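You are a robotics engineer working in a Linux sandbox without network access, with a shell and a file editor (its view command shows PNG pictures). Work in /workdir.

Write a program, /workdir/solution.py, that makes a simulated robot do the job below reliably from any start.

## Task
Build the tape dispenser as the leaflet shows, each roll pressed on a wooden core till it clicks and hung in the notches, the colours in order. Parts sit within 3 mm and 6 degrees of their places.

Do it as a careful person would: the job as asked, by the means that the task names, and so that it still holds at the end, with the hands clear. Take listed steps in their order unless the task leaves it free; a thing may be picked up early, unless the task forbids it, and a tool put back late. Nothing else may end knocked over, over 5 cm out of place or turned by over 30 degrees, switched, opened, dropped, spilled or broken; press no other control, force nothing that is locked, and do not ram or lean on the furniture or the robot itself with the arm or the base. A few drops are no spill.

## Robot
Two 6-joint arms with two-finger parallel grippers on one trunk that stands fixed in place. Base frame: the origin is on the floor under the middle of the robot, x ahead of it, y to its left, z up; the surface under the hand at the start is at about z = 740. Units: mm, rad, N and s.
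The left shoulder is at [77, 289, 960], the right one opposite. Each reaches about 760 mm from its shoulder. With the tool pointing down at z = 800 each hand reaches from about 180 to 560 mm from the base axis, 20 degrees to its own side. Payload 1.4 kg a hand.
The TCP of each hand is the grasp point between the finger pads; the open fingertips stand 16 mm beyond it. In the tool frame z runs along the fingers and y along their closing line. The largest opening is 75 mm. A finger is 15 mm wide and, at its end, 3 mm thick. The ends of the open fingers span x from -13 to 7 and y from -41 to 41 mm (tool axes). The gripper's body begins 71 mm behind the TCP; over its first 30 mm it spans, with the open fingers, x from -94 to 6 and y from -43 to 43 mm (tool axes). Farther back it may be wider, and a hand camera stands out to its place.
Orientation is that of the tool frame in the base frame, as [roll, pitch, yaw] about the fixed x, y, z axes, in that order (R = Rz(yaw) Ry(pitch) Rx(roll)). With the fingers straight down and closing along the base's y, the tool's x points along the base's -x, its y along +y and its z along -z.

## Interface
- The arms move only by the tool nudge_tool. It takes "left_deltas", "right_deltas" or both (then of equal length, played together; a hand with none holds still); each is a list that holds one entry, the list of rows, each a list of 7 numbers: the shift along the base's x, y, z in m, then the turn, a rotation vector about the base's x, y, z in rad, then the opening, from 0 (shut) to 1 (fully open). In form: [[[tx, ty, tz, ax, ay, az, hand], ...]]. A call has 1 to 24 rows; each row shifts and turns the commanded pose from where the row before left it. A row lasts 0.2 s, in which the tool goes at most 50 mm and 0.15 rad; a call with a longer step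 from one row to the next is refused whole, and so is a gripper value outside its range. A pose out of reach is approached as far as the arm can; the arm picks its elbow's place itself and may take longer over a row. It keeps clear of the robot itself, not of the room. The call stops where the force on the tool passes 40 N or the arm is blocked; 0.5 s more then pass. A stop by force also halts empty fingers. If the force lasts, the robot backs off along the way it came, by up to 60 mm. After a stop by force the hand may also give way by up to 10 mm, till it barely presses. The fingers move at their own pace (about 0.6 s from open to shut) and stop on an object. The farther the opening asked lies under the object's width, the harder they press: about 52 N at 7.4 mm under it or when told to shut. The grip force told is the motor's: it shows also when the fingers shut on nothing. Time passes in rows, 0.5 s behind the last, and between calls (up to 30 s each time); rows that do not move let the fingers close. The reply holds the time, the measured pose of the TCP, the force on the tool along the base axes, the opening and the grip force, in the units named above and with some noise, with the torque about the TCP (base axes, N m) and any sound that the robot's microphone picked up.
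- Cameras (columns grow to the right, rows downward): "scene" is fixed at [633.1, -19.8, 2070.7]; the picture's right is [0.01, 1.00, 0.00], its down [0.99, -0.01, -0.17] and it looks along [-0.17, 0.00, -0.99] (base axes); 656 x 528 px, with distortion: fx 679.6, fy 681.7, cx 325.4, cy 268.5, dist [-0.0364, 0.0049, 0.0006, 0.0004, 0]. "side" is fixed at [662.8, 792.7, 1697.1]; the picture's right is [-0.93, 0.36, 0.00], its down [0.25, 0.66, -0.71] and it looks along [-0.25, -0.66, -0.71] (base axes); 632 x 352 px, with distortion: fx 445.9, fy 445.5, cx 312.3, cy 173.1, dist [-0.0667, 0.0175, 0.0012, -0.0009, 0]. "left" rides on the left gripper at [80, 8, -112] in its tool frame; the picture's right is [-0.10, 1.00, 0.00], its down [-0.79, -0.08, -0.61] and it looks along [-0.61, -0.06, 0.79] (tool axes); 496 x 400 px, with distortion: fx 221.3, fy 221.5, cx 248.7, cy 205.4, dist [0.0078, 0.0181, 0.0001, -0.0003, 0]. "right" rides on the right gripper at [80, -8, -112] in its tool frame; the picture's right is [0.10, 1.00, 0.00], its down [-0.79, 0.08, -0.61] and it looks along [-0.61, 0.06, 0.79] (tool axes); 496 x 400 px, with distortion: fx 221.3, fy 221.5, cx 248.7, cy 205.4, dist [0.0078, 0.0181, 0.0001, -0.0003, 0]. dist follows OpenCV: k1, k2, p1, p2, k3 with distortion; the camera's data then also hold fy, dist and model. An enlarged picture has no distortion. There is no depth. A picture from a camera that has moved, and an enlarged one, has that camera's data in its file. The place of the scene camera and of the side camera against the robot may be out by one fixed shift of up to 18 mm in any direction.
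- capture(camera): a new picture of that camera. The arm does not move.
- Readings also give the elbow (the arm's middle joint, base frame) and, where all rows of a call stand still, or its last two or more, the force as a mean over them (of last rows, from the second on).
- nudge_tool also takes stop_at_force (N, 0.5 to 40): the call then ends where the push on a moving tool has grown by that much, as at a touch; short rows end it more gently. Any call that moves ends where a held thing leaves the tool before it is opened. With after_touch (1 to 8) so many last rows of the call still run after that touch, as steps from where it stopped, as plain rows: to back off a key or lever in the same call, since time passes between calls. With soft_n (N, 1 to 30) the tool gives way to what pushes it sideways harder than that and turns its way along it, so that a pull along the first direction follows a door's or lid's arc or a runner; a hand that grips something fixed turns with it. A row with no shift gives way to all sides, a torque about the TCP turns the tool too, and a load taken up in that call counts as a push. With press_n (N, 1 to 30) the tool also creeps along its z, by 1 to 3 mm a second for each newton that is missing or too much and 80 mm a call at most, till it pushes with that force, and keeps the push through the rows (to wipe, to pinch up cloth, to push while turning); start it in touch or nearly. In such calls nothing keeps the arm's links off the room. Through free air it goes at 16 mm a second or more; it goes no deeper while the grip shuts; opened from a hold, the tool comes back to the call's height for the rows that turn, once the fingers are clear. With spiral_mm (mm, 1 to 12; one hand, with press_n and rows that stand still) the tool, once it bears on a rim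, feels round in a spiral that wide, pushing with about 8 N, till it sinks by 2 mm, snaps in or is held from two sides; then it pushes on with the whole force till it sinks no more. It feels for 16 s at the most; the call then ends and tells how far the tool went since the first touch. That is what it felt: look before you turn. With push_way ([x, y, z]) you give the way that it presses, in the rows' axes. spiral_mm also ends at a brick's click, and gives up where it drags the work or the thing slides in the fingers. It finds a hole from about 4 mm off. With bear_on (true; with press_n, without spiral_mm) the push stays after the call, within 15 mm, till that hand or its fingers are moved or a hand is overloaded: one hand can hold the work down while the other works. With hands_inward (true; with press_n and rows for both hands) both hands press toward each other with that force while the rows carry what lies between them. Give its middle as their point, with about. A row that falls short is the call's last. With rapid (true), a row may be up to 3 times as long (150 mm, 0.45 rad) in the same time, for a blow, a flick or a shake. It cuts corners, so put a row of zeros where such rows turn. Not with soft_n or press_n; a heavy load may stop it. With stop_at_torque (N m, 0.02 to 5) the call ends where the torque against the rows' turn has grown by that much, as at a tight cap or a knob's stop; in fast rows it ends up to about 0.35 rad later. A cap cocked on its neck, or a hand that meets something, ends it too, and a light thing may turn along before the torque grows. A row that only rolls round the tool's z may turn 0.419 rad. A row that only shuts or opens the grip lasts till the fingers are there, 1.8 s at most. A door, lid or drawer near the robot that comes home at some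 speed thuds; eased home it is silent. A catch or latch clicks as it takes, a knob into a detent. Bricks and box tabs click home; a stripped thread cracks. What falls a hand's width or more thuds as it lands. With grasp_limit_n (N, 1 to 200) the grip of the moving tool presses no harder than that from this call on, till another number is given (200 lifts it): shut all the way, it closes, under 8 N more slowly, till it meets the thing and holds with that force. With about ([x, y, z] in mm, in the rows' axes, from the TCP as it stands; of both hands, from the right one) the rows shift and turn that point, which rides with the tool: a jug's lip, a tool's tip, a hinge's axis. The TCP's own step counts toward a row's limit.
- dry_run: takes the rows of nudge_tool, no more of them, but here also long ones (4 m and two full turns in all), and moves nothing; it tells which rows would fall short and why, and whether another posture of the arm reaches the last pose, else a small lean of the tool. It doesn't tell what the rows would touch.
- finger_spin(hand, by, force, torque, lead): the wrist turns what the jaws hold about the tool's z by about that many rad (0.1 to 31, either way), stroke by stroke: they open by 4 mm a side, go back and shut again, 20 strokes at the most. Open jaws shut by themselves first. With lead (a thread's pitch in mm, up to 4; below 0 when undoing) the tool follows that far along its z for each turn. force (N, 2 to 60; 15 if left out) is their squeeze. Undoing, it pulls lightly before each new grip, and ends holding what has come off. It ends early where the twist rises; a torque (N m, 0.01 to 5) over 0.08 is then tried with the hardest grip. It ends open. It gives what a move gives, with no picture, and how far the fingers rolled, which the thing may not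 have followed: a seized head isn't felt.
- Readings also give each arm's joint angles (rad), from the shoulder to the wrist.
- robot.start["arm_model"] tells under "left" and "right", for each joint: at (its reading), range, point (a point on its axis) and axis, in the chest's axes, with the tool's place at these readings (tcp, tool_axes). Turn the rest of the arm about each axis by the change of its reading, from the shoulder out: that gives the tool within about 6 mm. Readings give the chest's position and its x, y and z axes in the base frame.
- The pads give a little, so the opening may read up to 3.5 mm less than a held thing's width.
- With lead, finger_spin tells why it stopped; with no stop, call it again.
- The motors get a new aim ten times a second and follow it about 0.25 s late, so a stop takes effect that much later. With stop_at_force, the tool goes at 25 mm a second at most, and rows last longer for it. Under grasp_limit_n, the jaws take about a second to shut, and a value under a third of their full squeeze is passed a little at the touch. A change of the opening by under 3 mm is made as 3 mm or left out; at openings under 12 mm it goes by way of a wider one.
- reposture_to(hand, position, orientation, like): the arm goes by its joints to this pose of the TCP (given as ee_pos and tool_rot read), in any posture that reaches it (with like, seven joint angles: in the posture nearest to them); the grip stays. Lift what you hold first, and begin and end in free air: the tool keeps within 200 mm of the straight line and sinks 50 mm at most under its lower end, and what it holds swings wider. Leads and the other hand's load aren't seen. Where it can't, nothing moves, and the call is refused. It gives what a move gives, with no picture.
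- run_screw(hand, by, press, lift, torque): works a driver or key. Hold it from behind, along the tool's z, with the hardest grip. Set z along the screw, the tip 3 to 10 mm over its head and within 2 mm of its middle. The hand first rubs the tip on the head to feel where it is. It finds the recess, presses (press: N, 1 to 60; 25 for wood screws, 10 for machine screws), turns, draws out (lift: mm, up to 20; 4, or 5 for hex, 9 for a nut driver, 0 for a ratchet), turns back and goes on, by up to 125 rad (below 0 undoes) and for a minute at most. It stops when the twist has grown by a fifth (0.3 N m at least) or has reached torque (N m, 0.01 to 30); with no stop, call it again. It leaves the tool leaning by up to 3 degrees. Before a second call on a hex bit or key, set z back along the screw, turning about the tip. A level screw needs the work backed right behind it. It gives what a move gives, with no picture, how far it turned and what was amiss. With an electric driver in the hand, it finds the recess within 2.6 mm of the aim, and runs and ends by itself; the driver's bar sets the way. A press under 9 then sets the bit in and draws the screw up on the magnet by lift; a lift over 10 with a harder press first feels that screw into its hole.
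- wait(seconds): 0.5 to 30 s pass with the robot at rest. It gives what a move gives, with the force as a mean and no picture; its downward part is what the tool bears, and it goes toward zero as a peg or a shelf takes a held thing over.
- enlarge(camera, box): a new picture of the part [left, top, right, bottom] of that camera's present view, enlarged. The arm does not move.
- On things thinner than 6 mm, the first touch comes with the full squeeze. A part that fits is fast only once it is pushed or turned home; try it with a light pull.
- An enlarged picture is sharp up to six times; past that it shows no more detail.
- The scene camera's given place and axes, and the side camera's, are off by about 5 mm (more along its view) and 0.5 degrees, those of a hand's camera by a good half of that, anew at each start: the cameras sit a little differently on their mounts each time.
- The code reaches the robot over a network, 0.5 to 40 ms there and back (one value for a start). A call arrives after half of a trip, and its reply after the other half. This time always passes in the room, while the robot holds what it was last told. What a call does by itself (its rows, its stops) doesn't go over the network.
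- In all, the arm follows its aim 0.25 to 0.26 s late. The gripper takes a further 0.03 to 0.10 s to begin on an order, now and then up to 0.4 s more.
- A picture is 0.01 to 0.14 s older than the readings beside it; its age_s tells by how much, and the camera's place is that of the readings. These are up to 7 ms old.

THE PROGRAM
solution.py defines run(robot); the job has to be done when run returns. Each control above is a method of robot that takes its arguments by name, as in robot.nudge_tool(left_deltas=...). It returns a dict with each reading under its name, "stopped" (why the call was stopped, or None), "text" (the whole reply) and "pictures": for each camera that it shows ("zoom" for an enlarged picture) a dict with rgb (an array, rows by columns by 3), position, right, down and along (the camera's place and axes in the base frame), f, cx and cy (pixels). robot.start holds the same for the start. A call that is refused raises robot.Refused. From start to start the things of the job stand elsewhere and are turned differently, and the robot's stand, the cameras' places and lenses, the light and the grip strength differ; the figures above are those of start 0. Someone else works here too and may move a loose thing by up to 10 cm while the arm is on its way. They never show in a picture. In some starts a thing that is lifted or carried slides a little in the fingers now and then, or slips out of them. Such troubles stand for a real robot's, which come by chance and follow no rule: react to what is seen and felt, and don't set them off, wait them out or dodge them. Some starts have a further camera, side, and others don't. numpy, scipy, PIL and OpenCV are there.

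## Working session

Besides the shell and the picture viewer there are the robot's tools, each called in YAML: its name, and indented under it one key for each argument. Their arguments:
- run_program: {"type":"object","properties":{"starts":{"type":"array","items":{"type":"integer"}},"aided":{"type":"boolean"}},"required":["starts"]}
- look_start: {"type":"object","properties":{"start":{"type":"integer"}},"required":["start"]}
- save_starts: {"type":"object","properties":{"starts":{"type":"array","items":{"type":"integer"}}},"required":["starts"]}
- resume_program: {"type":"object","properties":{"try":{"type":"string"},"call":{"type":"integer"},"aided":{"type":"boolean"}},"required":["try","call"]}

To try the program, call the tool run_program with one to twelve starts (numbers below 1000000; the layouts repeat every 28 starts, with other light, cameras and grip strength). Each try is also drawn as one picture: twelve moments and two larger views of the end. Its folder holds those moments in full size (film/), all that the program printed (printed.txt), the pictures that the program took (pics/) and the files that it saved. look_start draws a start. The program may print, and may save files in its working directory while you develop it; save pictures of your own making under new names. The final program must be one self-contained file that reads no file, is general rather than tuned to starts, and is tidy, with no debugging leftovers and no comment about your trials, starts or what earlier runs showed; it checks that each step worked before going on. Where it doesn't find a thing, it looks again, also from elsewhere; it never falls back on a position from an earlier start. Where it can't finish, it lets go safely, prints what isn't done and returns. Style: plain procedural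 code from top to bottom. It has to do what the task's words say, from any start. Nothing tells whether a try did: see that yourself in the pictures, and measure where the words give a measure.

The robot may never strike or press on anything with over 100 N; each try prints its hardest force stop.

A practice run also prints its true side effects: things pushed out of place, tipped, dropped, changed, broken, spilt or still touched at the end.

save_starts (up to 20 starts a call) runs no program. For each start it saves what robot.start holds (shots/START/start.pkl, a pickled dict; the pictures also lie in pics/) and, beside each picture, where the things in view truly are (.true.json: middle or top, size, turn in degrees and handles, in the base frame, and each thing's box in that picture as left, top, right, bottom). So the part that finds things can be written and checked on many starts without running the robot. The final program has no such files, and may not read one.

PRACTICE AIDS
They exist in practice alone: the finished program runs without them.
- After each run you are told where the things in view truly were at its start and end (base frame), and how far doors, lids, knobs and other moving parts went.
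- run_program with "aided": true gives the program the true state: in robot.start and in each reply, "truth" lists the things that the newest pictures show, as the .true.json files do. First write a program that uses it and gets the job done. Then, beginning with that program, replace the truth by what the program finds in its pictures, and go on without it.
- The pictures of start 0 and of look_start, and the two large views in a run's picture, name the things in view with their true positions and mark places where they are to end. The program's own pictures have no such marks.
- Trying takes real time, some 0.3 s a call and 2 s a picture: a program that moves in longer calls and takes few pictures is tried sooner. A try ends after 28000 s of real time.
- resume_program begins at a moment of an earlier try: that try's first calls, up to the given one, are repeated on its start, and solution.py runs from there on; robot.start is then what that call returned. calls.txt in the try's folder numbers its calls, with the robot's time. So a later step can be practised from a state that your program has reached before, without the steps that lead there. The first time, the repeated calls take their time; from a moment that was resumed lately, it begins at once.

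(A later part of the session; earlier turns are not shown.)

```bash
cd /workdir; cat src/e_find.py src/f_plan.py
```

```text
# ---------------------------------------------------------------- where everything is

def level(where, z=0.0):
    return flat(*where[:2, 3], yaw_of(where), z)


def move_thing(thing, where):
    """Gives a thing a new pose; what stands in it goes along."""
    for other in job.things:
        if other.on is thing:
            other.pose = where @ inverse(thing.pose) @ other.pose
    thing.pose = where


def add_thing(name, shape, where=None, on=None):
    """Enters a thing; without a pose, as one that has yet to be found."""
    job.things.append(new_thing(name, shape, np.eye(4) if where is None else where, on))
    job.things[-1].lost = where is None
    return job.things[-1]


def add_room(bench, tiles):
    """Enters the bench beside the work area, and the leaflet that stands along the mat's far edge, before a wall."""
    job.trunk.pose = inverse(bench)
    slope = np.array([(x, y, z) for x in (0, 1500) for y, z in ((-15, 0), (130, 263), (190, 0))], float)
    beside = [block((35, 500), (-315, 0), (0, 32)), block((120, 500), (-315, 0), (0, 70)), slope + (112, 0, 0)]
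    add_thing('next bench', make_shape(beside), shift(*MAT_HIGH))
    guesses = [flat(x, MAT_HIGH[1] - y, yaw) for x in range(150, 510, 10) for y in (0, 10) for yaw in (-0.025, 0.025)]
    leaflet = add_thing('leaflet', LEAFLET, max(guesses, key=lambda guess: evidence(LEAFLET, guess, tiles, 6)[0]))
    leaflet.pose = fit(leaflet, tiles, (6, 6, 0.3, 0.01, 0.001, 0.02)).pose
    add_thing('wall', make_shape([block((-500, 1500), (190, 300), (0, 800))]), shift(y=leaflet.pose[1, 3]))


def behind_arms(tiles):
    """Notes in pictures of the scene camera where the arms stand."""
    for tile in tiles:
        tile.hand = [solid for arm in job.arms for solid in arm_solids(arm)]
    return tiles


def look_from_above():
    """Enlarged pictures by the scene camera, with both arms out of its way."""
    for arm in job.arms:
        park(arm)
    return behind_arms(scene_tiles())


def is_free(shape, where, roughly=False):
    """Whether a shape can stand there without cutting into what is known; roughly tries only its heart."""
    heart = apply(where, shape.middle + 0.4 * (shape.skin - shape.middle))
    inner = np.r_[heart, heart * (1, 1, 0) + (0, 0, 6), apply(where, shape.skin[:0] if roughly else shape.skin)]
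    return room_for(inner, np.zeros(len(inner)), others(job.jig) if shape is CORE else others()) > -3


def resting_poses(shape, spot):
    """The ways in which a shape may lie at a level pose, each with how far a fit may move it from there."""
    if shape is not CORE:
        return [(spot, ON_TABLE * (6, 6, 1, 1, 1, 5 if shape is BASE else 1))]
    for hole in apply(job.jig.pose, [(*hole, JIG_TOP - CORE_PIN) for hole in HOLES]):
        if np.linalg.norm(hole[:2] - spot[:2, 3]) < 14:
            return [(shift(*hole), ON_TABLE * 1.5)]
    leaning = [(spot @ pose(rz(way) @ rx(0.48), (0, 0, 16)) @ shift(z=-CORE_MIDDLE), (4, 4, 1, 0.15, 0.15, 0.001))
               for way in np.arange(8) * np.pi / 4]
    return [(spot, ON_TABLE * 4)] + leaning


def fit_resting(shape, spot, pictures):
    """The best fit of a shape that lies loose near a level pose, judged by those pictures that show it best."""
    fits = []
    for guess, doubt in resting_poses(shape, spot):
        fits.append(fit(new_thing('', shape, guess), pictures, doubt, shift(*apply(guess, shape.middle))))
        each = [evidence(shape, fits[-1].pose, [picture], blockers=others()) for picture in pictures]
        found, expected = np.cumsum(sorted(each, key=lambda pair: -pair[0] / (pair[1] + 5)), axis=0).T
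        fits[-1].score = (found / (expected + 25)).max() - 0.06 * (guess[2, 2] < 0.99)
        if not 0.3 < max(found.score for found in fits) < 0.8:
            break
    return max(fits, key=lambda found: found.score)


def find_loose(things, pictures):
    """Looks for lost things of one shape in the pictures and enters those found. Returns the doubtful sightings."""
    shape, fits = things[0].shape, []
    yaws = np.radians(np.arange(0, 360, 5)) if shape is BASE else [0.0]
    for spot, match in candidates(shape, pictures, yaws):
        if len(fits) < 2 * len(things) + 4 and is_free(shape, spot, True):
            fits.append(fit_resting(shape, spot, pictures))
            fits[-1].merit = fits[-1].score + 0.3 * match
    fits.sort(key=lambda found: -found.merit)
    for thing in things:
        found = next((found for found in fits if found.score > 0.55 and found.merit > 0.7 and is_free(shape, found.pose)), None)
        if found:
            move_thing(thing, found.pose)
            thing.lost = False
    doubtful = [found for found in fits if found.score > 0.4 and is_free(shape, found.pose)]
    return [apply(found.pose, shape.corners) for found in doubtful] if any(thing.lost for thing in things) else []


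def shown_well(picture, spots):
    sharpness = picture.f / np.linalg.norm(spots - picture.pose[:3, 3], axis=1)
    return in_view(picture, spots, others()) & (sharpness > 0.6) & (sample(picture.rgb, project(picture, spots)).max(1) > 30)


def viewpoint(spots, rng):
    """The free arm, and the angles of its links, with which a hand's camera takes in most of the spots."""
    best = (0, None, None)
    for arm in [arm for arm in job.arms if not arm.held] * 150:
        spot = spots[rng.integers(len(spots))]
        outward = np.arctan2(*(spot - arm.shoulder[:3, 3])[1::-1])
        place = spot + rz(outward) @ rng.uniform((-170, -60, 90), (40, 60, 170))
        tool = pose(pointing(outward + rng.uniform(-1, 1), rng.uniform(-0.5, 0.5)), place)
        links = links_for(arm, tool, 0.08)
        if links is not None:
            arm.lens.pose, arm.lens.hand = tool @ arm.eye, hand_solids(tool, FULL_OPENING)
            near = spots[np.linalg.norm(spots - arm.lens.pose[:3, 3], axis=1) < 340]
            count = in_view(arm.lens, near, others()).sum()
            if count > best[0] and clearance(arm, links, FULL_OPENING, others()) > 35:
                best = count, arm, links
    return best[1:]


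def find_lost(pictures):
    """Looks for all lost things in the pictures. Returns the doubtful sightings."""
    lost = [thing for thing in job.things if thing.lost]
    return [points for shape in {id(thing.shape): thing.shape for thing in lost}.values()
            for points in find_loose([thing for thing in lost if thing.shape is shape], pictures)]


def search(pictures):
    """Finds the lost things in the pictures; else the hands look at doubtful sightings and where little is shown."""
    rng, pictures, examined = np.random.default_rng(job.searches), list(pictures), [np.full(3, np.inf)]
    job.searches += 1
    spots = plane_points(AREA_LOW + 30, AREA_HIGH - 20, 20, 5).reshape(-1, 3)
    spots = spots[np.min([distance(thing, spots) for thing in others()], axis=0) > 12]
    looks = sum(shown_well(picture, spots) * 1.0 for picture in pictures)
    for _ in range(10):
        doubtful = [points for points in find_lost(pictures) if np.linalg.norm(examined - points.mean(0), axis=1).min() > 20]
        if not any(thing.lost for thing in job.things):
            return
        for points in doubtful[:1] + [None] * 2:
            dark = (looks <= np.percentile(looks, 12)) & (points is None)
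            arm, links = viewpoint(spots[dark] if points is None else points, rng)
            if arm:
                park(partner(arm))
                set_opening(arm, FULL_OPENING)
                travel(arm, links)
                pictures.append(sight(arm, points))
                looks = looks + shown_well(pictures[-1], spots)
            looks = looks + 0.3 * dark
        examined += [points.mean(0) for points in doubtful[:1]]
    raise Trouble('not found: ' + ', '.join(thing.name for thing in job.things if thing.lost))


def find_everything(start):
    """Sets up the frame of the mat, calibrates the arms, and finds the fixtures and the parts."""
    job.trunk, job.mat = add_thing('trunk', TRUNK, shift(z=-TABLE_HEIGHT)), new_thing('mat', None, np.eye(4))
    job.arms = [new_arm(name, start) for name in ('left', 'right')]
    for arm in job.arms:
        reset_aim(arm)
        park(arm)
    job.scene = photograph('scene')
    find_mat(job.scene)
    tiles = scene_tiles()
    refine_scene(tiles)
    bench = bench_frame(job.scene)
    for arm in job.arms:
        arm.shoulder = arm.first_shoulder = inverse(bench) @ shift(z=TABLE_HEIGHT) @ arm.shoulder
    add_room(bench, behind_arms(tiles))
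    job.jig, job.base = add_thing('jig', JIG), add_thing('base', BASE)
    rack, holder = add_thing('rack', FULL_RACK), add_thing('holder', FULL_HOLDER)
    find_lost(tiles)
    pictures = tiles + survey(job.arms[0]) + survey(job.arms[1])
    left, right = (arm.shoulder[:3, 3] for arm in job.arms)
    job.trunk.pose = flat(*(left + right)[:2] / 2, np.arctan2(*(left - right)[1::-1]) - np.pi / 2, -TABLE_HEIGHT) @ shift(-60)
    job.rolls = [add_thing(f'{colour} roll', ROLLS[colour]) for colour in TAPES]
    job.cores = [add_thing('core', CORE) for _ in TAPES]
    search(pictures)
    rack.shape, holder.shape = RACK, HOLDER
    job.cheeks = [add_thing('cheek', CHEEK, level(rack.pose) @ shift(x, 0, FLOOR), rack) for x in RACK_SLOTS]
    job.rail = add_thing('rail', RAIL, level(holder.pose) @ shift(z=FLOOR), holder)


# ---------------------------------------------------------------- choosing hands and grips

HOVER, FINGERTIP = 50.0, 16.0
TILTS = np.radians(np.r_[-40:40:10, 40:61:5])
SPINS = [flat(0, 0, angle) for angle in np.radians(np.arange(0, 360, 10))]


def new_grip(axes, point, width, cost, spare=14.0, beyond=FINGERTIP):
    """The tool's pose in a part's frame: the point lies that far beyond the TCP, the fingers open by spare."""
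    return SimpleNamespace(tool=pose(axes, np.array(point) - beyond * axes[:, 2]), width=width, cost=cost,
                           opening=width + spare, release=width + min(spare, 10))


def cheek_grips():
    """By its faces from above, or, when it lies flat, by its edges."""
    grips = [new_grip(pointing(way * np.pi / 2, tilt), (0, u, v), 10, cost + 0.5 * (tilt - 0.2) ** 2, beyond=0)
             for u, v, cost in ((0, 40, 0), (-25, 32, 0.4), (26, 40, 0.4)) for way in (1, -1) for tilt in TILTS]
    return grips + [new_grip(ry(side * np.pi / 2) @ pointing(way * np.pi / 2, tilt), (side * (6 * abs(tilt) - 3), u, v / 2), v, 3 + tilt ** 2)
                    for u, v in ((-33, 42), (22, 53)) for side in (1, -1) for way in (1, -1) for tilt in TILTS[1:8:2]]


def rail_grips():
    """By its top edge between two cheeks, or, when it lies flat, by its edges."""
    grips = [new_grip(pointing(yaw, tilt), (x, 0, v), 3, (x / 60) ** 2 + 0.1 * (v - 12) + tilt ** 2)
             for x in SLOTS[:4] + 14.5 for v in (12, 15) for yaw in (0, np.pi) for tilt in TILTS]
    return grips + [new_grip(rx(side * np.pi / 2) @ pointing(yaw, 0), (x, side * 0.9, 11), 22, 3)
                    for x in SLOTS[:4] + 14.5 for side in (1, -1) for yaw in (0, np.pi)]


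def core_grips():
    """By its body, from above the flange, or from any side when it has fallen."""
    grips = [new_grip(pointing(0, tilt), (0, 0, 9.5 + 6 * abs(np.sin(tilt))), 30.6, 0.5 * tilt ** 2, 20) for tilt in TILTS]
    return grips + [new_grip(pointing(0, tilt), (0, 0, 15), 30.6, 2, 20, 9) for tilt in np.radians((-110, -90, -70, 75, 90))]


def rim_grips(low):
    """By the rim of a roll whose lower face lies at low."""
    return [new_grip(pointing(0, tilt), (0, 0, low + 3 + 6 * abs(np.sin(tilt))), 48, tilt ** 2, 18) for tilt in TILTS]


def face_grips(middle, width, clear, cost):
    """By the two faces of something round, with the fingertips that far from its axis."""
    return [new_grip(rx(side * np.pi / 2) @ pointing(0), (0, -side * clear, middle), width, cost, 16) for side in (1, -1)]


def base_grips():
    """By two ribs, with the fingertips in the slots beside them."""
    return [new_grip(pointing(way * np.pi / 2, tilt), (0, y, 9.8 + 5.5 * abs(tilt)), 45.4, (y / 30) ** 2 + tilt ** 2, 8.6)
            for y in (-20, 0, 20) for way in (1, -1) for tilt in TILTS[1:9]]


def add_grips():
    """Gives each shape its grips and the turns under which it looks the same."""
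    over = shift(z=7.5) @ pose(rx(np.pi)) @ shift(z=-7.5)
    for shapes, grips, turns in (([BASE], base_grips(), [np.eye(4)]), ([CHEEK], cheek_grips(), [np.eye(4)]),
                                 ([RAIL], rail_grips(), [np.eye(4)]), ([CORE], core_grips(), SPINS),
                                 (ROLLS.values(), rim_grips(0) + face_grips(7.5, 15, 12, 3), SPINS + [over @ spin for spin in SPINS]),
                                 (SPOOLS.values(), rim_grips(ROLL_SEAT) + face_grips(CORE_MIDDLE, 18, 8.5, 0), SPINS)):
        for shape in shapes:
            shape.grips, shape.turns = grips, turns


def new_goal(seat, where, entry, cost=0.0):
    """A pose in the frame of a seat; on its way down a part first meets the seat entry above that pose."""
    return SimpleNamespace(seat=seat, pose=where, entry=entry, cost=cost)


def upward(tool):
    """The way up along which the open fingers slide off a part."""
    way = np.array([0, 0, 1.0]) - tool[2, 1] * tool[:3, 1] - 0.01 * tool[:3, 2]
    return way / np.linalg.norm(way)


def strain(arm, links):
    return 8 * max(0.35 - leeway(arm, links), 0) ** 2 + 0.03 * links[5] ** 2


def best_pose(arm, options, opening, things, bound=np.inf, strict=True):
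    """Of (cost, tool pose, tag) the cheapest that the arm reaches with room to spare, as (cost, tag)."""
    reached, best = [], (np.inf, None)
    for cost, tool, tag in options:
        links = links_for(arm, tool, 0.05 * strict) if cost < bound and tool[2, 2] < 0.2 else None
        if links is not None:
            reached.append((cost + strain(arm, links), links, tool, tag))
    for cost, links, tool, tag in sorted(reached, key=lambda option: option[0]):
        if cost >= min(bound, best[0]):
            break
        above = links_for(arm, shift(*HOVER * upward(tool)) @ tool, 0.05 * strict - 0.03)
        room = -9 if above is None else clearance(arm, links, opening, things) + 2 * (not strict)
        room_above = clearance(arm, above, opening, things) if room > 0.4 else -9
        if room_above > 2 * strict:
            cost += 0.5 * max(1 - room / 6, 0) ** 2 + max(1 - room_above / 20, 0) ** 2
            eye = apply(tool, arm.eye[:3, 3]) + HOVER * upward(tool)
            cost += 3 * hides(job.trunk, apply(tool, ring(15, FINGERTIP, sides=6)), eye).mean()
            best = min(best, (cost, tag), key=lambda option: option[0])
    return best


def plan_grasp(arm, thing, grip, bound=np.inf):
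    """The cost of taking a resting thing with that grip, and the turn of the thing's frame that goes with it."""
    options = [(0, thing.pose @ spin @ grip.tool, spin) for spin in thing.shape.turns]
    return best_pose(arm, options, grip.opening, others(), bound)


def plan_placing(arm, thing, grip, goals, bound=np.inf, strict=True):
    """The cost of bringing a thing held with that grip to the best of the goals, and that goal."""
    options = [(goal.cost, goal.seat.pose @ goal.pose @ spin @ grip.tool, new_goal(goal.seat, goal.pose @ spin, goal.entry))
               for goal in goals for spin in thing.shape.turns]
    return best_pose(arm, options, grip.release, others(thing), bound, strict)


def plan_pick(thing, goals):
    """The best (cost, arm, grip, turn) for taking a thing; with goals, such that the same grip brings it there."""
    best = (np.inf, None, None, None)
    for grip, arm in itertools.product(sorted(thing.shape.grips, key=lambda grip: grip.cost), job.arms):
        cost, spin = plan_grasp(arm, thing, grip, best[0] - grip.cost)
        if spin is not None and goals:
            cost += plan_placing(arm, thing, grip, goals, best[0] - grip.cost - cost)[0]
        if cost + grip.cost < best[0]:
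            best = cost + grip.cost, arm, grip, spin
    return best


def hands_apart(first, second):
    """The least gap between two hands on one part, each given as (tool pose, opening), while either draws back."""
    least = np.inf
    for (tool, opening), (other, other_opening) in ((first, second), (second, first)):
        balls = hand_balls(opening)
        solids = hand_solids(other, other_opening) + [new_thing('camera', EYE_MOUNT, other)]
        for back in (0, 15, 35):
            points = apply(tool @ shift(z=-back), balls[:, :3])
            least = min(least, *((distance(solid, points) - balls[:, 3]).min() for solid in solids))
    return least


def second_grips(giver, goals):
    """Grips with which the other hand can take a held thing, the most useful first, each with its turn."""
    thing, taker, found = giver.held, partner(giver), []
    first = (inverse(giver.in_hand), giver.grip.release)
    costs = [[grip.cost + plan_placing(arm, thing, grip, goals)[0] for grip in thing.shape.grips] for arm in (taker, giver)]
    last = thing.shape.grips[int(np.argmin(costs[1]))]
    for grip, cost in zip(thing.shape.grips, costs[0]):
        if np.isinf(cost) and np.isinf(min(costs[0])) and np.isfinite(min(costs[1])):
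            room = max(hands_apart((grip.tool, grip.release), (spin @ last.tool, last.opening)) for spin in thing.shape.turns[::4])
            cost = grip.cost + 10 / room if room > 3 else np.inf
        for spin in thing.shape.turns[::2] * bool(np.isfinite(cost)):
            room = hands_apart(first, (spin @ grip.tool, grip.opening))
            if room > 2:
                found.append((cost + 10 / min(room, 15), grip, spin))
    return [option[1:] for option in sorted(found, key=lambda option: option[0])]


def plan_meeting(giver, taker_tool, opening):
    """The best (cost, giver's links, taker's links) for a hand-over low above the mat; taker_tool is in the giver's."""
    taker, rng, reached = partner(giver), np.random.default_rng(0), []
    turns = Rotation.random(5000, random_state=0).as_matrix()
    for axes in turns[(turns[:, 2, 2] < 0.1) & ((turns @ taker_tool[:3, 2])[:, 2] < 0.1)]:
        tool = pose(axes, rng.uniform((200, 20, 90), (560, 150, 200)))
        pair = [links_for(giver, tool, 0.15)]
        if pair[0] is not None:
            pair += [links_for(taker, tool @ taker_tool, 0.15), links_for(giver, tool @ shift(z=-HOVER), 0.1),
                     links_for(taker, tool @ taker_tool @ shift(z=-HOVER), 0.1)]
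        if all(links is not None for links in pair):
            over_base = np.linalg.norm(tool[:2, 3] - job.base.pose[:2, 3]) < 110
            reached.append((strain(giver, pair[0]) + strain(taker, pair[1]) + tool[2, 3] / 200 + over_base, pair))
    things = others(giver.held)
    for cost, pair in sorted(reached, key=lambda option: option[0]):
        if min(clearance(arm, links, FULL_OPENING, things) for arm, links in zip((giver, taker) * 2, pair)) > 25 \
                and clearance(taker, pair[1], opening, arm_solids(giver, pair[0])[3:]) > 15:
            return cost, pair[0], pair[3]
    return np.inf, None, None
```

```bash
cd /workdir; cat src/d_arm.py
```

```text
# ---------------------------------------------------------------- the arms: what is read, and what is true

JOINT_DOUBT = np.array([1.5, 1.2, 1.5, 2.0, 2.0, 2.0]) * 1e-3
# Per joint: offset of the reading, sag per N m, play under load, play against the last way of turning.
LINK_MEAN = np.r_[np.zeros(6), 0, 0.001, 0.001, 0.006, 0.002, 0, np.zeros(6), -0.003, np.full(5, -0.0007)]
LINK_DOUBT = np.r_[np.full(6, 0.04), 1e-6, 0.002, 0.002, np.full(3, 0.005), 1e-6, np.full(5, 0.002), np.full(6, 0.001)]
STAND_DOUBT, EYE_DOUBT = np.array([15, 15, 6, 0.015, 0.015, 0.02]), np.array([3, 3, 3, 0.005, 0.005, 0.005])
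FRICTION = np.array([0.005, 0.016, 0.007, 0.004, 0.005, 0.005])


def new_arm(name, start):
    """An arm as read at the start, with a first guess of where its shoulder and its camera sit."""
    side = 1.0 if name == 'left' else -1.0
    arm = SimpleNamespace(name=name, side=side, motors=None, slack=np.zeros(6), link_fit=LINK_MEAN.copy(),
                          drift=np.zeros(6), views=[], opening=FULL_OPENING, held=None, grip=None, in_hand=None, heard='',
                          lag=np.r_[np.zeros(6), FRICTION], lag_doubt=np.diag(np.tile(FRICTION / 3, 2) ** 2), aim=None,
                          eye_doubt=EYE_DOUBT, doubt=np.diag(np.r_[LINK_DOUBT, STAND_DOUBT, EYE_DOUBT] ** 2))
    read_arm(arm, start)
    arm.lens = prepare(start['pictures'][name])
    arm.shoulder = arm.first_shoulder = shift(60, 300 * side, 960 - TABLE_HEIGHT)
    arm.rest = resting_place(arm, start['pictures']['scene']['position'])
    arm.eye = arm.first_eye = inverse(chain(side, arm.motors)[0]) @ arm.lens.told
    return arm


def read_arm(arm, reply):
    """Takes the motors' angles from a reply, sharpened by the finer reading of the tool's place."""
    motors = np.array(reply[arm.name + '_joint angles'], float)[[0, 1, 3, 4, 5, 6]]
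    tool, points, axes = chain(arm.side, motors)
    read = pose(Rotation.from_euler('xyz', reply[arm.name + '_tool_rot']).as_matrix(), reply[arm.name + '_ee_pos'])
    weights = np.array([0.01, 0.01, 0.01, 1, 1, 1])
    motors += np.linalg.lstsq(np.r_[jacobian(points, axes, tool[:3, 3]) * weights[:, None], np.eye(6)],
                              np.r_[gap(read, tool) * weights, np.zeros(6)], rcond=None)[0]
    if arm.motors is not None:
        arm.slack = np.clip(arm.slack + (motors - arm.motors) / 0.004, -1, 1)
    arm.motors, arm.width = motors, reply[arm.name + '_grip_width']


def link_terms(arm, motors, slack):
    load = gravity_load(arm.side, motors)
    return np.array([np.ones(6), load, np.tanh(load / 0.05), slack])


def link_error(arm, terms):
    return (arm.link_fit.reshape(4, 6) * terms).sum(0)


def links_now(arm):
    """The true angles of the links."""
    return arm.motors + link_error(arm, link_terms(arm, arm.motors, arm.slack)) + arm.drift


def stand(arm):
    """The base frame, as far as this arm goes, in the frame of the mat."""
    return arm.shoulder @ shift(-60, -300 * arm.side, -960)


def arm_chain(arm, links):
    frame = stand(arm)
    tool, points, axes = chain(arm.side, links)
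    return frame @ tool, apply(frame, points), axes @ frame[:3, :3].T


def tool_now(arm):
    return arm_chain(arm, links_now(arm))[0]


def leeway(arm, links):
    """How far the joints are from their stops, and the elbow from being straight."""
    motors = links - arm.link_fit[:6]
    return min((motors - JOINT_LOW).min(), (JOINT_HIGH - motors).min(), (min(links[2], motors[2]) - STRAIGHT) / 2)


def links_for(arm, tool, margin=0.01):
    """The links' angles for a true pose of the tool, or None where it is out of reach."""
    links = joints_for(arm.side, inverse(stand(arm)) @ tool)
    return links if links is not None and leeway(arm, links) > margin else None


def camera_model(arm, motors, terms):
    """Where the hand's camera is expected, how that depends on the fitted figures, and the scatter left."""
    tool, points, axes = arm_chain(arm, motors + link_error(arm, terms))
    camera = tool @ arm.eye
    by_joint = jacobian(points, axes, camera[:3, 3])
    J = np.hstack([np.tile(by_joint, 4) * terms.ravel(), lever(camera[:3, 3] - arm.shoulder[:3, 3]),
                   np.kron(np.eye(2), tool[:3, :3]) @ lever(arm.eye[:3, 3])])
    return camera, J, by_joint * JOINT_DOUBT ** 2 @ by_joint.T + np.diag([0.3] * 3 + [0.001] * 3) ** 2


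def calibrate(arm):
    """Fits the joints' errors and the places of shoulder and camera to all views of the grid so far."""
    prior = np.r_[LINK_DOUBT, STAND_DOUBT, arm.eye_doubt] ** -2.0
    for round_number in range(4 if len(arm.views) < 12 else 1):
        off = np.r_[arm.link_fit - LINK_MEAN, gap(arm.shoulder, arm.first_shoulder),
                    gap(arm.eye @ inverse(arm.first_eye), np.eye(4))]
        H, pull = np.diag(prior), -prior * off
        for view in arm.views:
            camera, J, scatter = camera_model(arm, view.motors, view.terms)
            error, weight = gap(view.camera, camera), np.linalg.inv(scatter + view.doubt)
            if round_number > 1 or len(arm.views) >= 12:
                weight /= 1 + error @ weight @ error / 40
            H, pull = H + J.T @ weight @ J, pull + J.T @ weight @ error
        arm.doubt = np.linalg.inv(H)
        step = arm.doubt @ pull
        arm.link_fit = arm.link_fit + step[:24]
        arm.shoulder, arm.eye = twist(arm.shoulder, step[24:30]), twist(np.eye(4), step[30:]) @ arm.eye


def sight(arm, points=None, loaded=False):
    """A picture of the hand's camera, enlarged around the points; the grid in it corrects the arm's pose.

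    loaded: the hand bears on something, so the picture is of no use for calibrating.
    """
    terms = link_terms(arm, arm.motors, arm.slack)
    guess, J, scatter = camera_model(arm, arm.motors, terms)
    box, arm.lens.pose = None, guess
    if points is not None:
        pixels = np.clip(project(arm.lens, points), 0, arm.lens.size)
        half = np.clip(np.max(np.ptp(pixels, axis=0) / arm.lens.size) / 2 + 0.06, 0.3, 0.5) * arm.lens.size
        middle = np.clip((pixels.min(0) + pixels.max(0)) / 2, half, arm.lens.size - half)
        box = np.r_[middle - half, middle + half]
    picture = photograph(arm.name, box)
    picture.hand = hand_solids(guess @ inverse(arm.eye), arm.width)
    grid = localise(picture, grid_lines(picture), guess, J @ arm.doubt @ J.T + scatter * (9 if loaded else 1))
    picture.support = grid.count if grid else 0
    if picture.support > 300 and not loaded:
        arm.views = [view for view in arm.views if np.abs(view.motors - arm.motors).max() > 0.1
                     or view.terms[3, 0] * terms[3, 0] < 0][-50:]
        arm.views.append(SimpleNamespace(motors=arm.motors, terms=terms, camera=grid.camera, doubt=grid.doubt))
        calibrate(arm)
    if not picture.support:
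        picture.pose = tool_now(arm) @ arm.eye
    take_bearing(arm, picture)
    return picture


def take_bearing(arm, picture):
    """Puts the arm, and what it holds, where its camera is in a picture just taken."""
    picture.tool, arm.drift = picture.pose @ inverse(arm.eye), np.zeros(6)
    tool, joints, axes = arm_chain(arm, links_now(arm))
    weights = np.array([1, 1, 1, 200, 200, 200])
    by_joint = jacobian(joints, axes, tool[:3, 3]) * weights[:, None]
    arm.drift = np.linalg.solve(by_joint.T @ by_joint + 100 * np.eye(6), by_joint.T @ (gap(picture.tool, tool) * weights))
    picture.hand = hand_solids(picture.tool, arm.width) + arm_solids(partner(arm))
    if arm.held:
        arm.held.pose = picture.tool @ arm.in_hand


def partner(arm):
    return job.arms[arm is job.arms[0]]


# ---------------------------------------------------------------- moving

STILL = np.array([0.5, 0.6, 0.8, 1.3, 1.8, 3.0]) * 1e-3
STIFFNESS = np.array([80.0, 80.0, 80.0, 40.0, 10.0, 10.0])
LAG_SCATTER, AIM_SCATTER = np.array([1.5, 1.5, 2.0, 2.0, 2.0, 2.0]) * 1e-3, np.array([0.5] * 3 + [0.002] * 3)


def reset_aim(arm):
    """Tells the arm to stay where it is, so that the commanded pose, on which all rows build, is known."""
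    arm.aim = chain(arm.side, arm.motors)[0]
    try:
        read_arm(arm, job.robot.reposture_to(hand=arm.name, position=arm.aim[:3, 3].tolist(),
                                             orientation=Rotation.from_matrix(arm.aim[:3, :3]).as_euler('xyz').tolist(),
                                             like=np.insert(arm.motors, 2, 0).tolist()))
    except job.robot.Refused:
        arm.lag_doubt[:6, :6] += np.diag(FRICTION ** 2)


def check_grip(arm):
    """Tells by the fingers' opening whether the held thing is there."""
    if abs(arm.width - arm.grip.width + 1) > 1.2 + 0.06 * arm.grip.width:
        thing, arm.held = arm.held, None
        thing.lost = thing.fallen = True
        raise Trouble(f'the {thing.name} is not in the {arm.name} hand')


def send(arm, aims):
    """Plays commanded poses as rows. Returns why the robot stopped, or None."""
    rows, last = [], arm.aim
    for aim in aims:
        for step in between(last, aim, 48, 0.14):
            x = gap(step, last)
            rows.append([*(x[:3] / 1000).tolist(), *x[3:].tolist(), float(arm.opening / FULL_OPENING)])
            last = step
    arm.heard, stopped = '', None
    for first in range(0, len(rows), 24):
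        if not stopped:
            reply = job.robot.nudge_tool(**{arm.name + '_deltas': [rows[first:first + 24]]})
            read_arm(arm, reply)
            arm.heard, stopped = arm.heard + reply['text'], reply['stopped'] or 'out of reach' in reply['text']
    arm.aim = last
    if stopped:
        reset_aim(arm)
    if arm.held:
        arm.held.pose = tool_now(arm) @ arm.in_hand
        check_grip(arm)
    return stopped


def learn_lag(arm, missed, moving, travelled):
    """Updates each joint's offset and friction by how far it stopped from where it should."""
    tool, points, axes = chain(arm.side, arm.motors)
    by_aim = np.linalg.pinv(jacobian(points, axes, tool[:3, 3]) / AIM_SCATTER[:, None])
    moved, doubt = moving != 0, arm.lag_doubt + np.diag(np.tile(0.03 * FRICTION ** 2, 2)) * (travelled + 0.03)
    rows, scatter = np.c_[np.eye(6), np.diag(moving)][moved], (by_aim @ by_aim.T + np.diag(LAG_SCATTER ** 2))[moved][:, moved]
    weight = np.linalg.inv(rows @ doubt @ rows.T + scatter)
    gain = doubt @ rows.T @ weight / (1 + missed[moved] @ weight @ missed[moved] / 40)
    arm.lag, arm.lag_doubt = arm.lag + gain @ missed[moved], doubt - gain @ rows @ doubt
    arm.lag[6:] = np.clip(arm.lag[6:], 0.3 * FRICTION, 2.5 * FRICTION)


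def follow(arm, path, learn=True, push=0.0):
    """Leads the links along a list of angles, commanding each motor ahead by its friction and its play.

    push is the torque that each joint is to give besides.
    """
    links, motors, slack, moving, aims = links_now(arm), arm.motors, arm.slack, np.zeros(6), []
    first = links
    for goal, torque in zip(path, push * np.ones((len(path), 6))):
        way = np.sign(goal - links) * (np.abs(goal - links) > STILL)
        links, slack, moving = np.where(way, goal, links), np.where(way, way, slack), np.where(way, way, moving)
        wanted = links - arm.drift - link_error(arm, link_terms(arm, links - arm.link_fit[:6], slack))
        motors = np.where(moving, wanted, motors)
        aims.append(np.clip(motors + arm.lag[:6] + moving * arm.lag[6:] + torque / STIFFNESS, JOINT_LOW, JOINT_HIGH))
        aims[-1][2] = max(aims[-1][2], STRAIGHT - 0.05)
    stopped = send(arm, [chain(arm.side, aim)[0] for aim in aims])
    if learn and not stopped and moving.any():
        learn_lag(arm, motors - arm.motors, moving, min(np.linalg.norm((links - first)[1:]), 1.0))
    return stopped


def straight_path(arm, goal, step):
    """Link angles along a straight line to a true pose of the tool; the last 4 mm go slowly."""
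    start = tool_now(arm)
    x = gap(goal, start)
    length = max(np.linalg.norm(x[:3]), 150 * np.linalg.norm(x[3:]), 1e-6)
    left = [length - way for way in np.arange(step, length - 4, step)] + [min(length, 4) * k for k in (0.9, 0.5, 0.2, 0)]
    path = [links_for(arm, twist(start, x * (1 - rest / length)), -0.03) for rest in left]
    if any(links is None for links in path):
        raise Trouble(f'the {arm.name} hand cannot reach its goal')
    return path


def glide(arm, goal, step=10.0):
    """Moves the tool along a straight line to a true pose. A wide miss tells nothing about the joints' lag."""
    lag = arm.lag
    follow(arm, straight_path(arm, goal, step))
    if np.linalg.norm(gap(tool_now(arm), goal)[:3]) > 7:
        arm.lag = lag
        reset_aim(arm)


def settle(arm, goal, point, tolerance, tries=4):
    """Nudges the tool till a point of it is read within the tolerance (along the goal's own axes) of its place."""
    for _ in range(tries):
        x = gap(inverse(goal) @ tool_now(arm) @ shift(*point), shift(*point))
        if np.linalg.norm(x[:3] / tolerance) < 1 and np.linalg.norm(x[3:]) < 0.015:
            break
        glide(arm, goal)


def set_opening(arm, opening):
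    """Moves the fingers, with the motors of the arm relieved."""
    arm.opening = float(np.clip(opening, 0, FULL_OPENING))
    if send(arm, [chain(arm.side, arm.motors + arm.lag[:6])[0]] * 2):
        send(arm, [arm.aim] * 2)


# ---------------------------------------------------------------- keeping clear

def hand_balls(opening):
    fingers = FINGER_BALLS + (0, opening / 2, 0, 0)
    return np.r_[fingers, fingers * (1, -1, 1, 1), BODY_BALLS]


def limb_solid(start, end, hinge, shape=LIMB):
    along = (end - start) / np.linalg.norm(end - start)
    return new_thing('arm', shape, pose(np.c_[hinge, np.cross(along, hinge), along], start))


def arm_solids(arm, links=None, opening=None):
    """The hand and the arm as things to keep clear of."""
    tool, joints, axes = arm_chain(arm, links_now(arm) if links is None else links)
    solids = hand_solids(tool, arm.width if opening is None else opening) + [new_thing('camera', EYE_MOUNT, tool)]
    solids.append(limb_solid(joints[4], joints[4] + arm.side * axes[4], axes[1], WRIST))
    return solids + [limb_solid(start, end, axes[1]) for start, end in (joints[1:3], joints[2:4])]


def room_for(points, radii, things):
    """The least gap between balls and the things, or the table."""
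    least, middle = (points[:, 2] - radii).min(), points.mean(0)
    reach = (np.linalg.norm(points - middle, axis=1) + radii).max()
    for thing in things:
        centre = apply(thing.pose, thing.shape.middle)
        if np.linalg.norm(centre - middle) < reach + thing.shape.radius + 30:
            near = np.linalg.norm(points - centre, axis=1) - radii < thing.shape.radius + min(least, 60)
            if near.any():
                least = min(least, (distance(thing, points[near]) - radii[near]).min())
    return least


def clearance(arm, links, opening, things, load=None, floor=0.0):
    """The least gap between hand or arm and the things; load is points carried, in the tool's frame."""
    tool, joints, axes = arm_chain(arm, links)
    balls = hand_balls(opening)
    if load is not None:
        balls = np.r_[balls, np.c_[load, np.full(len(load), 2.0)]]
    points = apply(tool, balls[:, :3])
    limb = np.r_[np.linspace(joints[2], joints[3], 6), joints[4] + np.outer((0, 62), arm.side * axes[4])]
    as_read, joints, axes = chain(arm.side, links - arm.link_fit[:6])
    body = [new_thing('trunk', TRUNK, np.eye(4)), limb_solid(joints[1], joints[2], axes[1])]
    return min(room_for(points, balls[:, 3], things), room_for(limb, np.full(len(limb), 48.0), things),
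               (points[:, 2] - balls[:, 3]).min() - floor, room_for(apply(as_read, balls[:, :3]), balls[:, 3], body))


def strides(first, last):
    """How many rows an arm takes between two sets of angles."""
    return np.max(np.abs(last - first) * (18, 18, 16, 12, 11, 9))


def sweep(first, last):
    count = int(strides(first, last)) + 1
    return [first + (last - first) * k / count for k in range(1, count + 1)]


def raised(arm, links, lift):
    """The same pose of the tool, higher up, and as much nearer or farther as the arm needs."""
    tool = arm_chain(arm, links)[0]
    outward = tool[:2, 3] - arm.shoulder[:2, 3]
    for back in (0, 20, 40, -30, 70, -60, 100):
        higher = links_for(arm, shift(*(-back * outward / np.linalg.norm(outward)), lift) @ tool)
        if higher is not None:
            return higher
    return links


def detour(start, goal, free):
    """Stops on a way between two sets of angles, found by growing random trees from both ends; or None."""
    rng, trees = np.random.default_rng(0), ([[start]], [[goal]])
    for side in (0, 1) * 1500:
        way = trees[side][rng.integers(len(trees[side]))]
        way = way + [np.clip(way[-1] + rng.normal(0, rng.uniform(0.05, 0.4), 6), JOINT_LOW + 0.15, JOINT_HIGH - 0.15)]
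        if way[-1][2] > STRAIGHT + 0.1 and free(*way[-2:]):
            trees[side].append(way)
            rest = min(trees[1 - side], key=lambda other: strides(other[-1], way[-1]))
            if free(way[-1], rest[-1]):
                stops = rest + way[::-1] if side else way + rest[::-1]
                for index in range(len(stops) - 2, 0, -1):
                    if free(stops[index - 1], stops[index + 1]):
                        del stops[index]
                return stops
    return None


def route(arm, goal):
    """Stops, as link angles, on a way to goal above all loose things; or None."""
    start, things = links_now(arm), others(arm.held) + arm_solids(partner(arm))
    load = apply(arm.in_hand, arm.held.shape.skin) if arm.held else None
    opening = max(arm.width, arm.opening)
    ends = [(end, clearance(arm, end, opening, things, load, 35) - 2) for end in (start, goal)]

    def free(first, last, widening=3.0):
        return all(clearance(arm, links, opening, things, load, 35)
                   > min(14, *(room + widening * strides(links, end) for end, room in ends)) for links in sweep(first, last))

    high = np.array([0, -0.1, 1.65, 1.45, np.pi / 2, 0])
    vias = [[]] + [[raised(arm, start, a), raised(arm, goal, b)]
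                   for a, b in ((30, 30), (60, 0), (0, 60), (70, 70), (130, 50), (50, 130), (140, 140))]
    vias += [[raised(arm, start, lift), high + start * (1, 0, 0, 0, 0, 0), high + goal * (1, 0, 0, 0, 0, 0),
              raised(arm, goal, lift)] for lift in (40, 100)]
    for via in vias:
        if all(map(free, [start, *via], [*via, goal])):
            return [start, *via, goal]
    return detour(start, goal, free) or detour(start, goal, lambda first, last: free(first, last, 0.7))


def travel(arm, goal):
    """Takes the arm through free air to the given link angles, slowing down at each stop on the way."""
    for _ in range(3):
        stops, path = None if goal is None else route(arm, goal), []
        if stops is None:
            raise Trouble(f'the {arm.name} arm finds no free way')
        arm.drift = np.zeros(6)
        for first, last in zip(stops, stops[1:]):
            leg = sweep(first, last)
            step = (last - first) / len(leg)
            path += [first + 0.35 * step, *leg[:-1], last - 0.3 * step, last - 0.08 * step]
        if not follow(arm, path + [goal]):
            x = gap(tool_now(arm), arm_chain(arm, goal)[0])
            if np.linalg.norm(x[:3]) < 15 and np.linalg.norm(x[3:]) < 0.07:
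                return
            reset_aim(arm)
    raise Trouble(f'the {arm.name} arm is held up on its way')


def resting_place(arm, eye):
    """The angles with which the arm, folded away to its own side, hides least of the bench from that eye."""
    spots = apply(stand(arm), plane_points((200, -400), (700, 300), 40, TABLE_HEIGHT).reshape(-1, 3))
    postures = [np.array([-swing, -0.3, 1.6, 1.45, np.pi / 2, 0.0]) for swing in (1.0, 1.3, 1.6, 0.6, 2.0)]
    hidden = [np.any([hides(solid, spots, apply(stand(arm), eye)) for solid in arm_solids(arm, links)], axis=0).mean()
              for links in postures]
    return postures[int(np.argmin(hidden + 0.01 * np.arange(len(postures))))]


def park(arm):
    """Takes the arm out of the other's way and the scene camera's view."""
    if np.abs(arm.motors - arm.rest).max() > 0.1:
        travel(arm, arm.rest + arm.link_fit[:6])


def mat_agreement(picture, slip):
    """How much of a picture shows the mat where it should, were its camera shifted by slip."""
    moved = SimpleNamespace(**{**vars(picture), 'pose': slip @ picture.pose, 'hand': []})
    pixels = plane_points((8, 8), picture.size - 8, 8)[..., :2].reshape(-1, 2)
    ways = rays(picture, pixels) @ picture.pose[:3, :3].T
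    spots = moved.pose[:3, 3] + ways * (picture.pose[2, 3] / np.maximum(-ways[:, 2:], 0.05))
    expected = np.all((spots[:, :2] > MAT_LOW) & (spots[:, :2] < MAT_HIGH), axis=1)
    expected[expected] = in_view(moved, spots[expected], others())
    return expected @ (2 * sample(mat_mask(picture), pixels) - 1)


def count_squares(arm, pictures):
    """The grid repeats itself; the outline of the mat tells whether the arm's views are a square out."""
    slips = [shift(x, y) for x in (0, -50, 50) for y in (0, -50, 50)]
    slip = max(slips, key=lambda slip: sum(mat_agreement(picture, slip) for picture in pictures[:5]) - 20 * slip[:2, 3].any())
    if slip[:2, 3].any():
        for view in arm.views:
            view.camera = slip @ view.camera
        for picture in pictures:
            for placed in [picture] + picture.hand[:3]:
                placed.pose = slip @ placed.pose
        calibrate(arm)
        arm.drift = np.zeros(6)


def gauge_fingers(arm, pictures):
    """Fixes the camera's place in the hand by where its pictures show the open fingers."""
    views = [SimpleNamespace(**{**vars(picture), 'pose': arm.first_eye, 'hand': []}) for picture in pictures]
    found = fit(new_thing('jaws', JAWS, np.eye(4)), views, EYE_DOUBT * (1.3, 1.3, 1.5, 1, 1, 1), blockers=[])
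    if found.score > 0.55:
        arm.first_eye, arm.eye_doubt = inverse(found.pose) @ arm.first_eye, found.doubt * (0.3, 0.3, 0.3, 1, 1, 1)
        calibrate(arm)
        arm.drift = np.zeros(6)


def survey(arm):
    """Looks at the grid from varied postures till the arm is calibrated. Returns the pictures."""
    rng, postures, pictures = np.random.default_rng(1), [], []
    for _ in range(3000):
        place = rng.uniform((0, -20, 120), (640, 170, 180))
        outward = np.arctan2(*(place - arm.shoulder[:3, 3])[1::-1])
        lean = pointing(outward + rng.uniform(-1.6, 1.6), rng.uniform(-0.5, 0.3)) @ rx(rng.uniform(-0.35, 0.35))
        camera, links = pose(lean, place) @ arm.eye, links_for(arm, pose(lean, place), 0.12)
        centre = camera[:2, 3] - camera[:2, 2] * camera[2, 3] / camera[2, 2]
        if links is not None and np.all((centre > MAT_LOW + 70) & (centre < MAT_HIGH - 70)) \
                and clearance(arm, links, FULL_OPENING, others()) > 50:
            postures.append(links)
        if len(postures) == 60:
            break
    visited = []
    park(partner(arm))
    while postures and len(arm.views) < 8 and len(visited) < 14:
        novelty = [min((np.linalg.norm(links - old) for old in visited), default=-np.linalg.norm(links[4:] - (1.57, 0)))
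                   for links in postures]
        visited.append(postures.pop(int(np.argmax(novelty))))
        travel(arm, visited[-1])
        pictures += [picture for picture in [sight(arm)] if picture.support]
        count_squares(arm, pictures)
    if len(arm.views) < 4:
        raise Trouble(f'the {arm.name} hand does not find the grid')
    gauge_fingers(arm, pictures)
    return pictures
```

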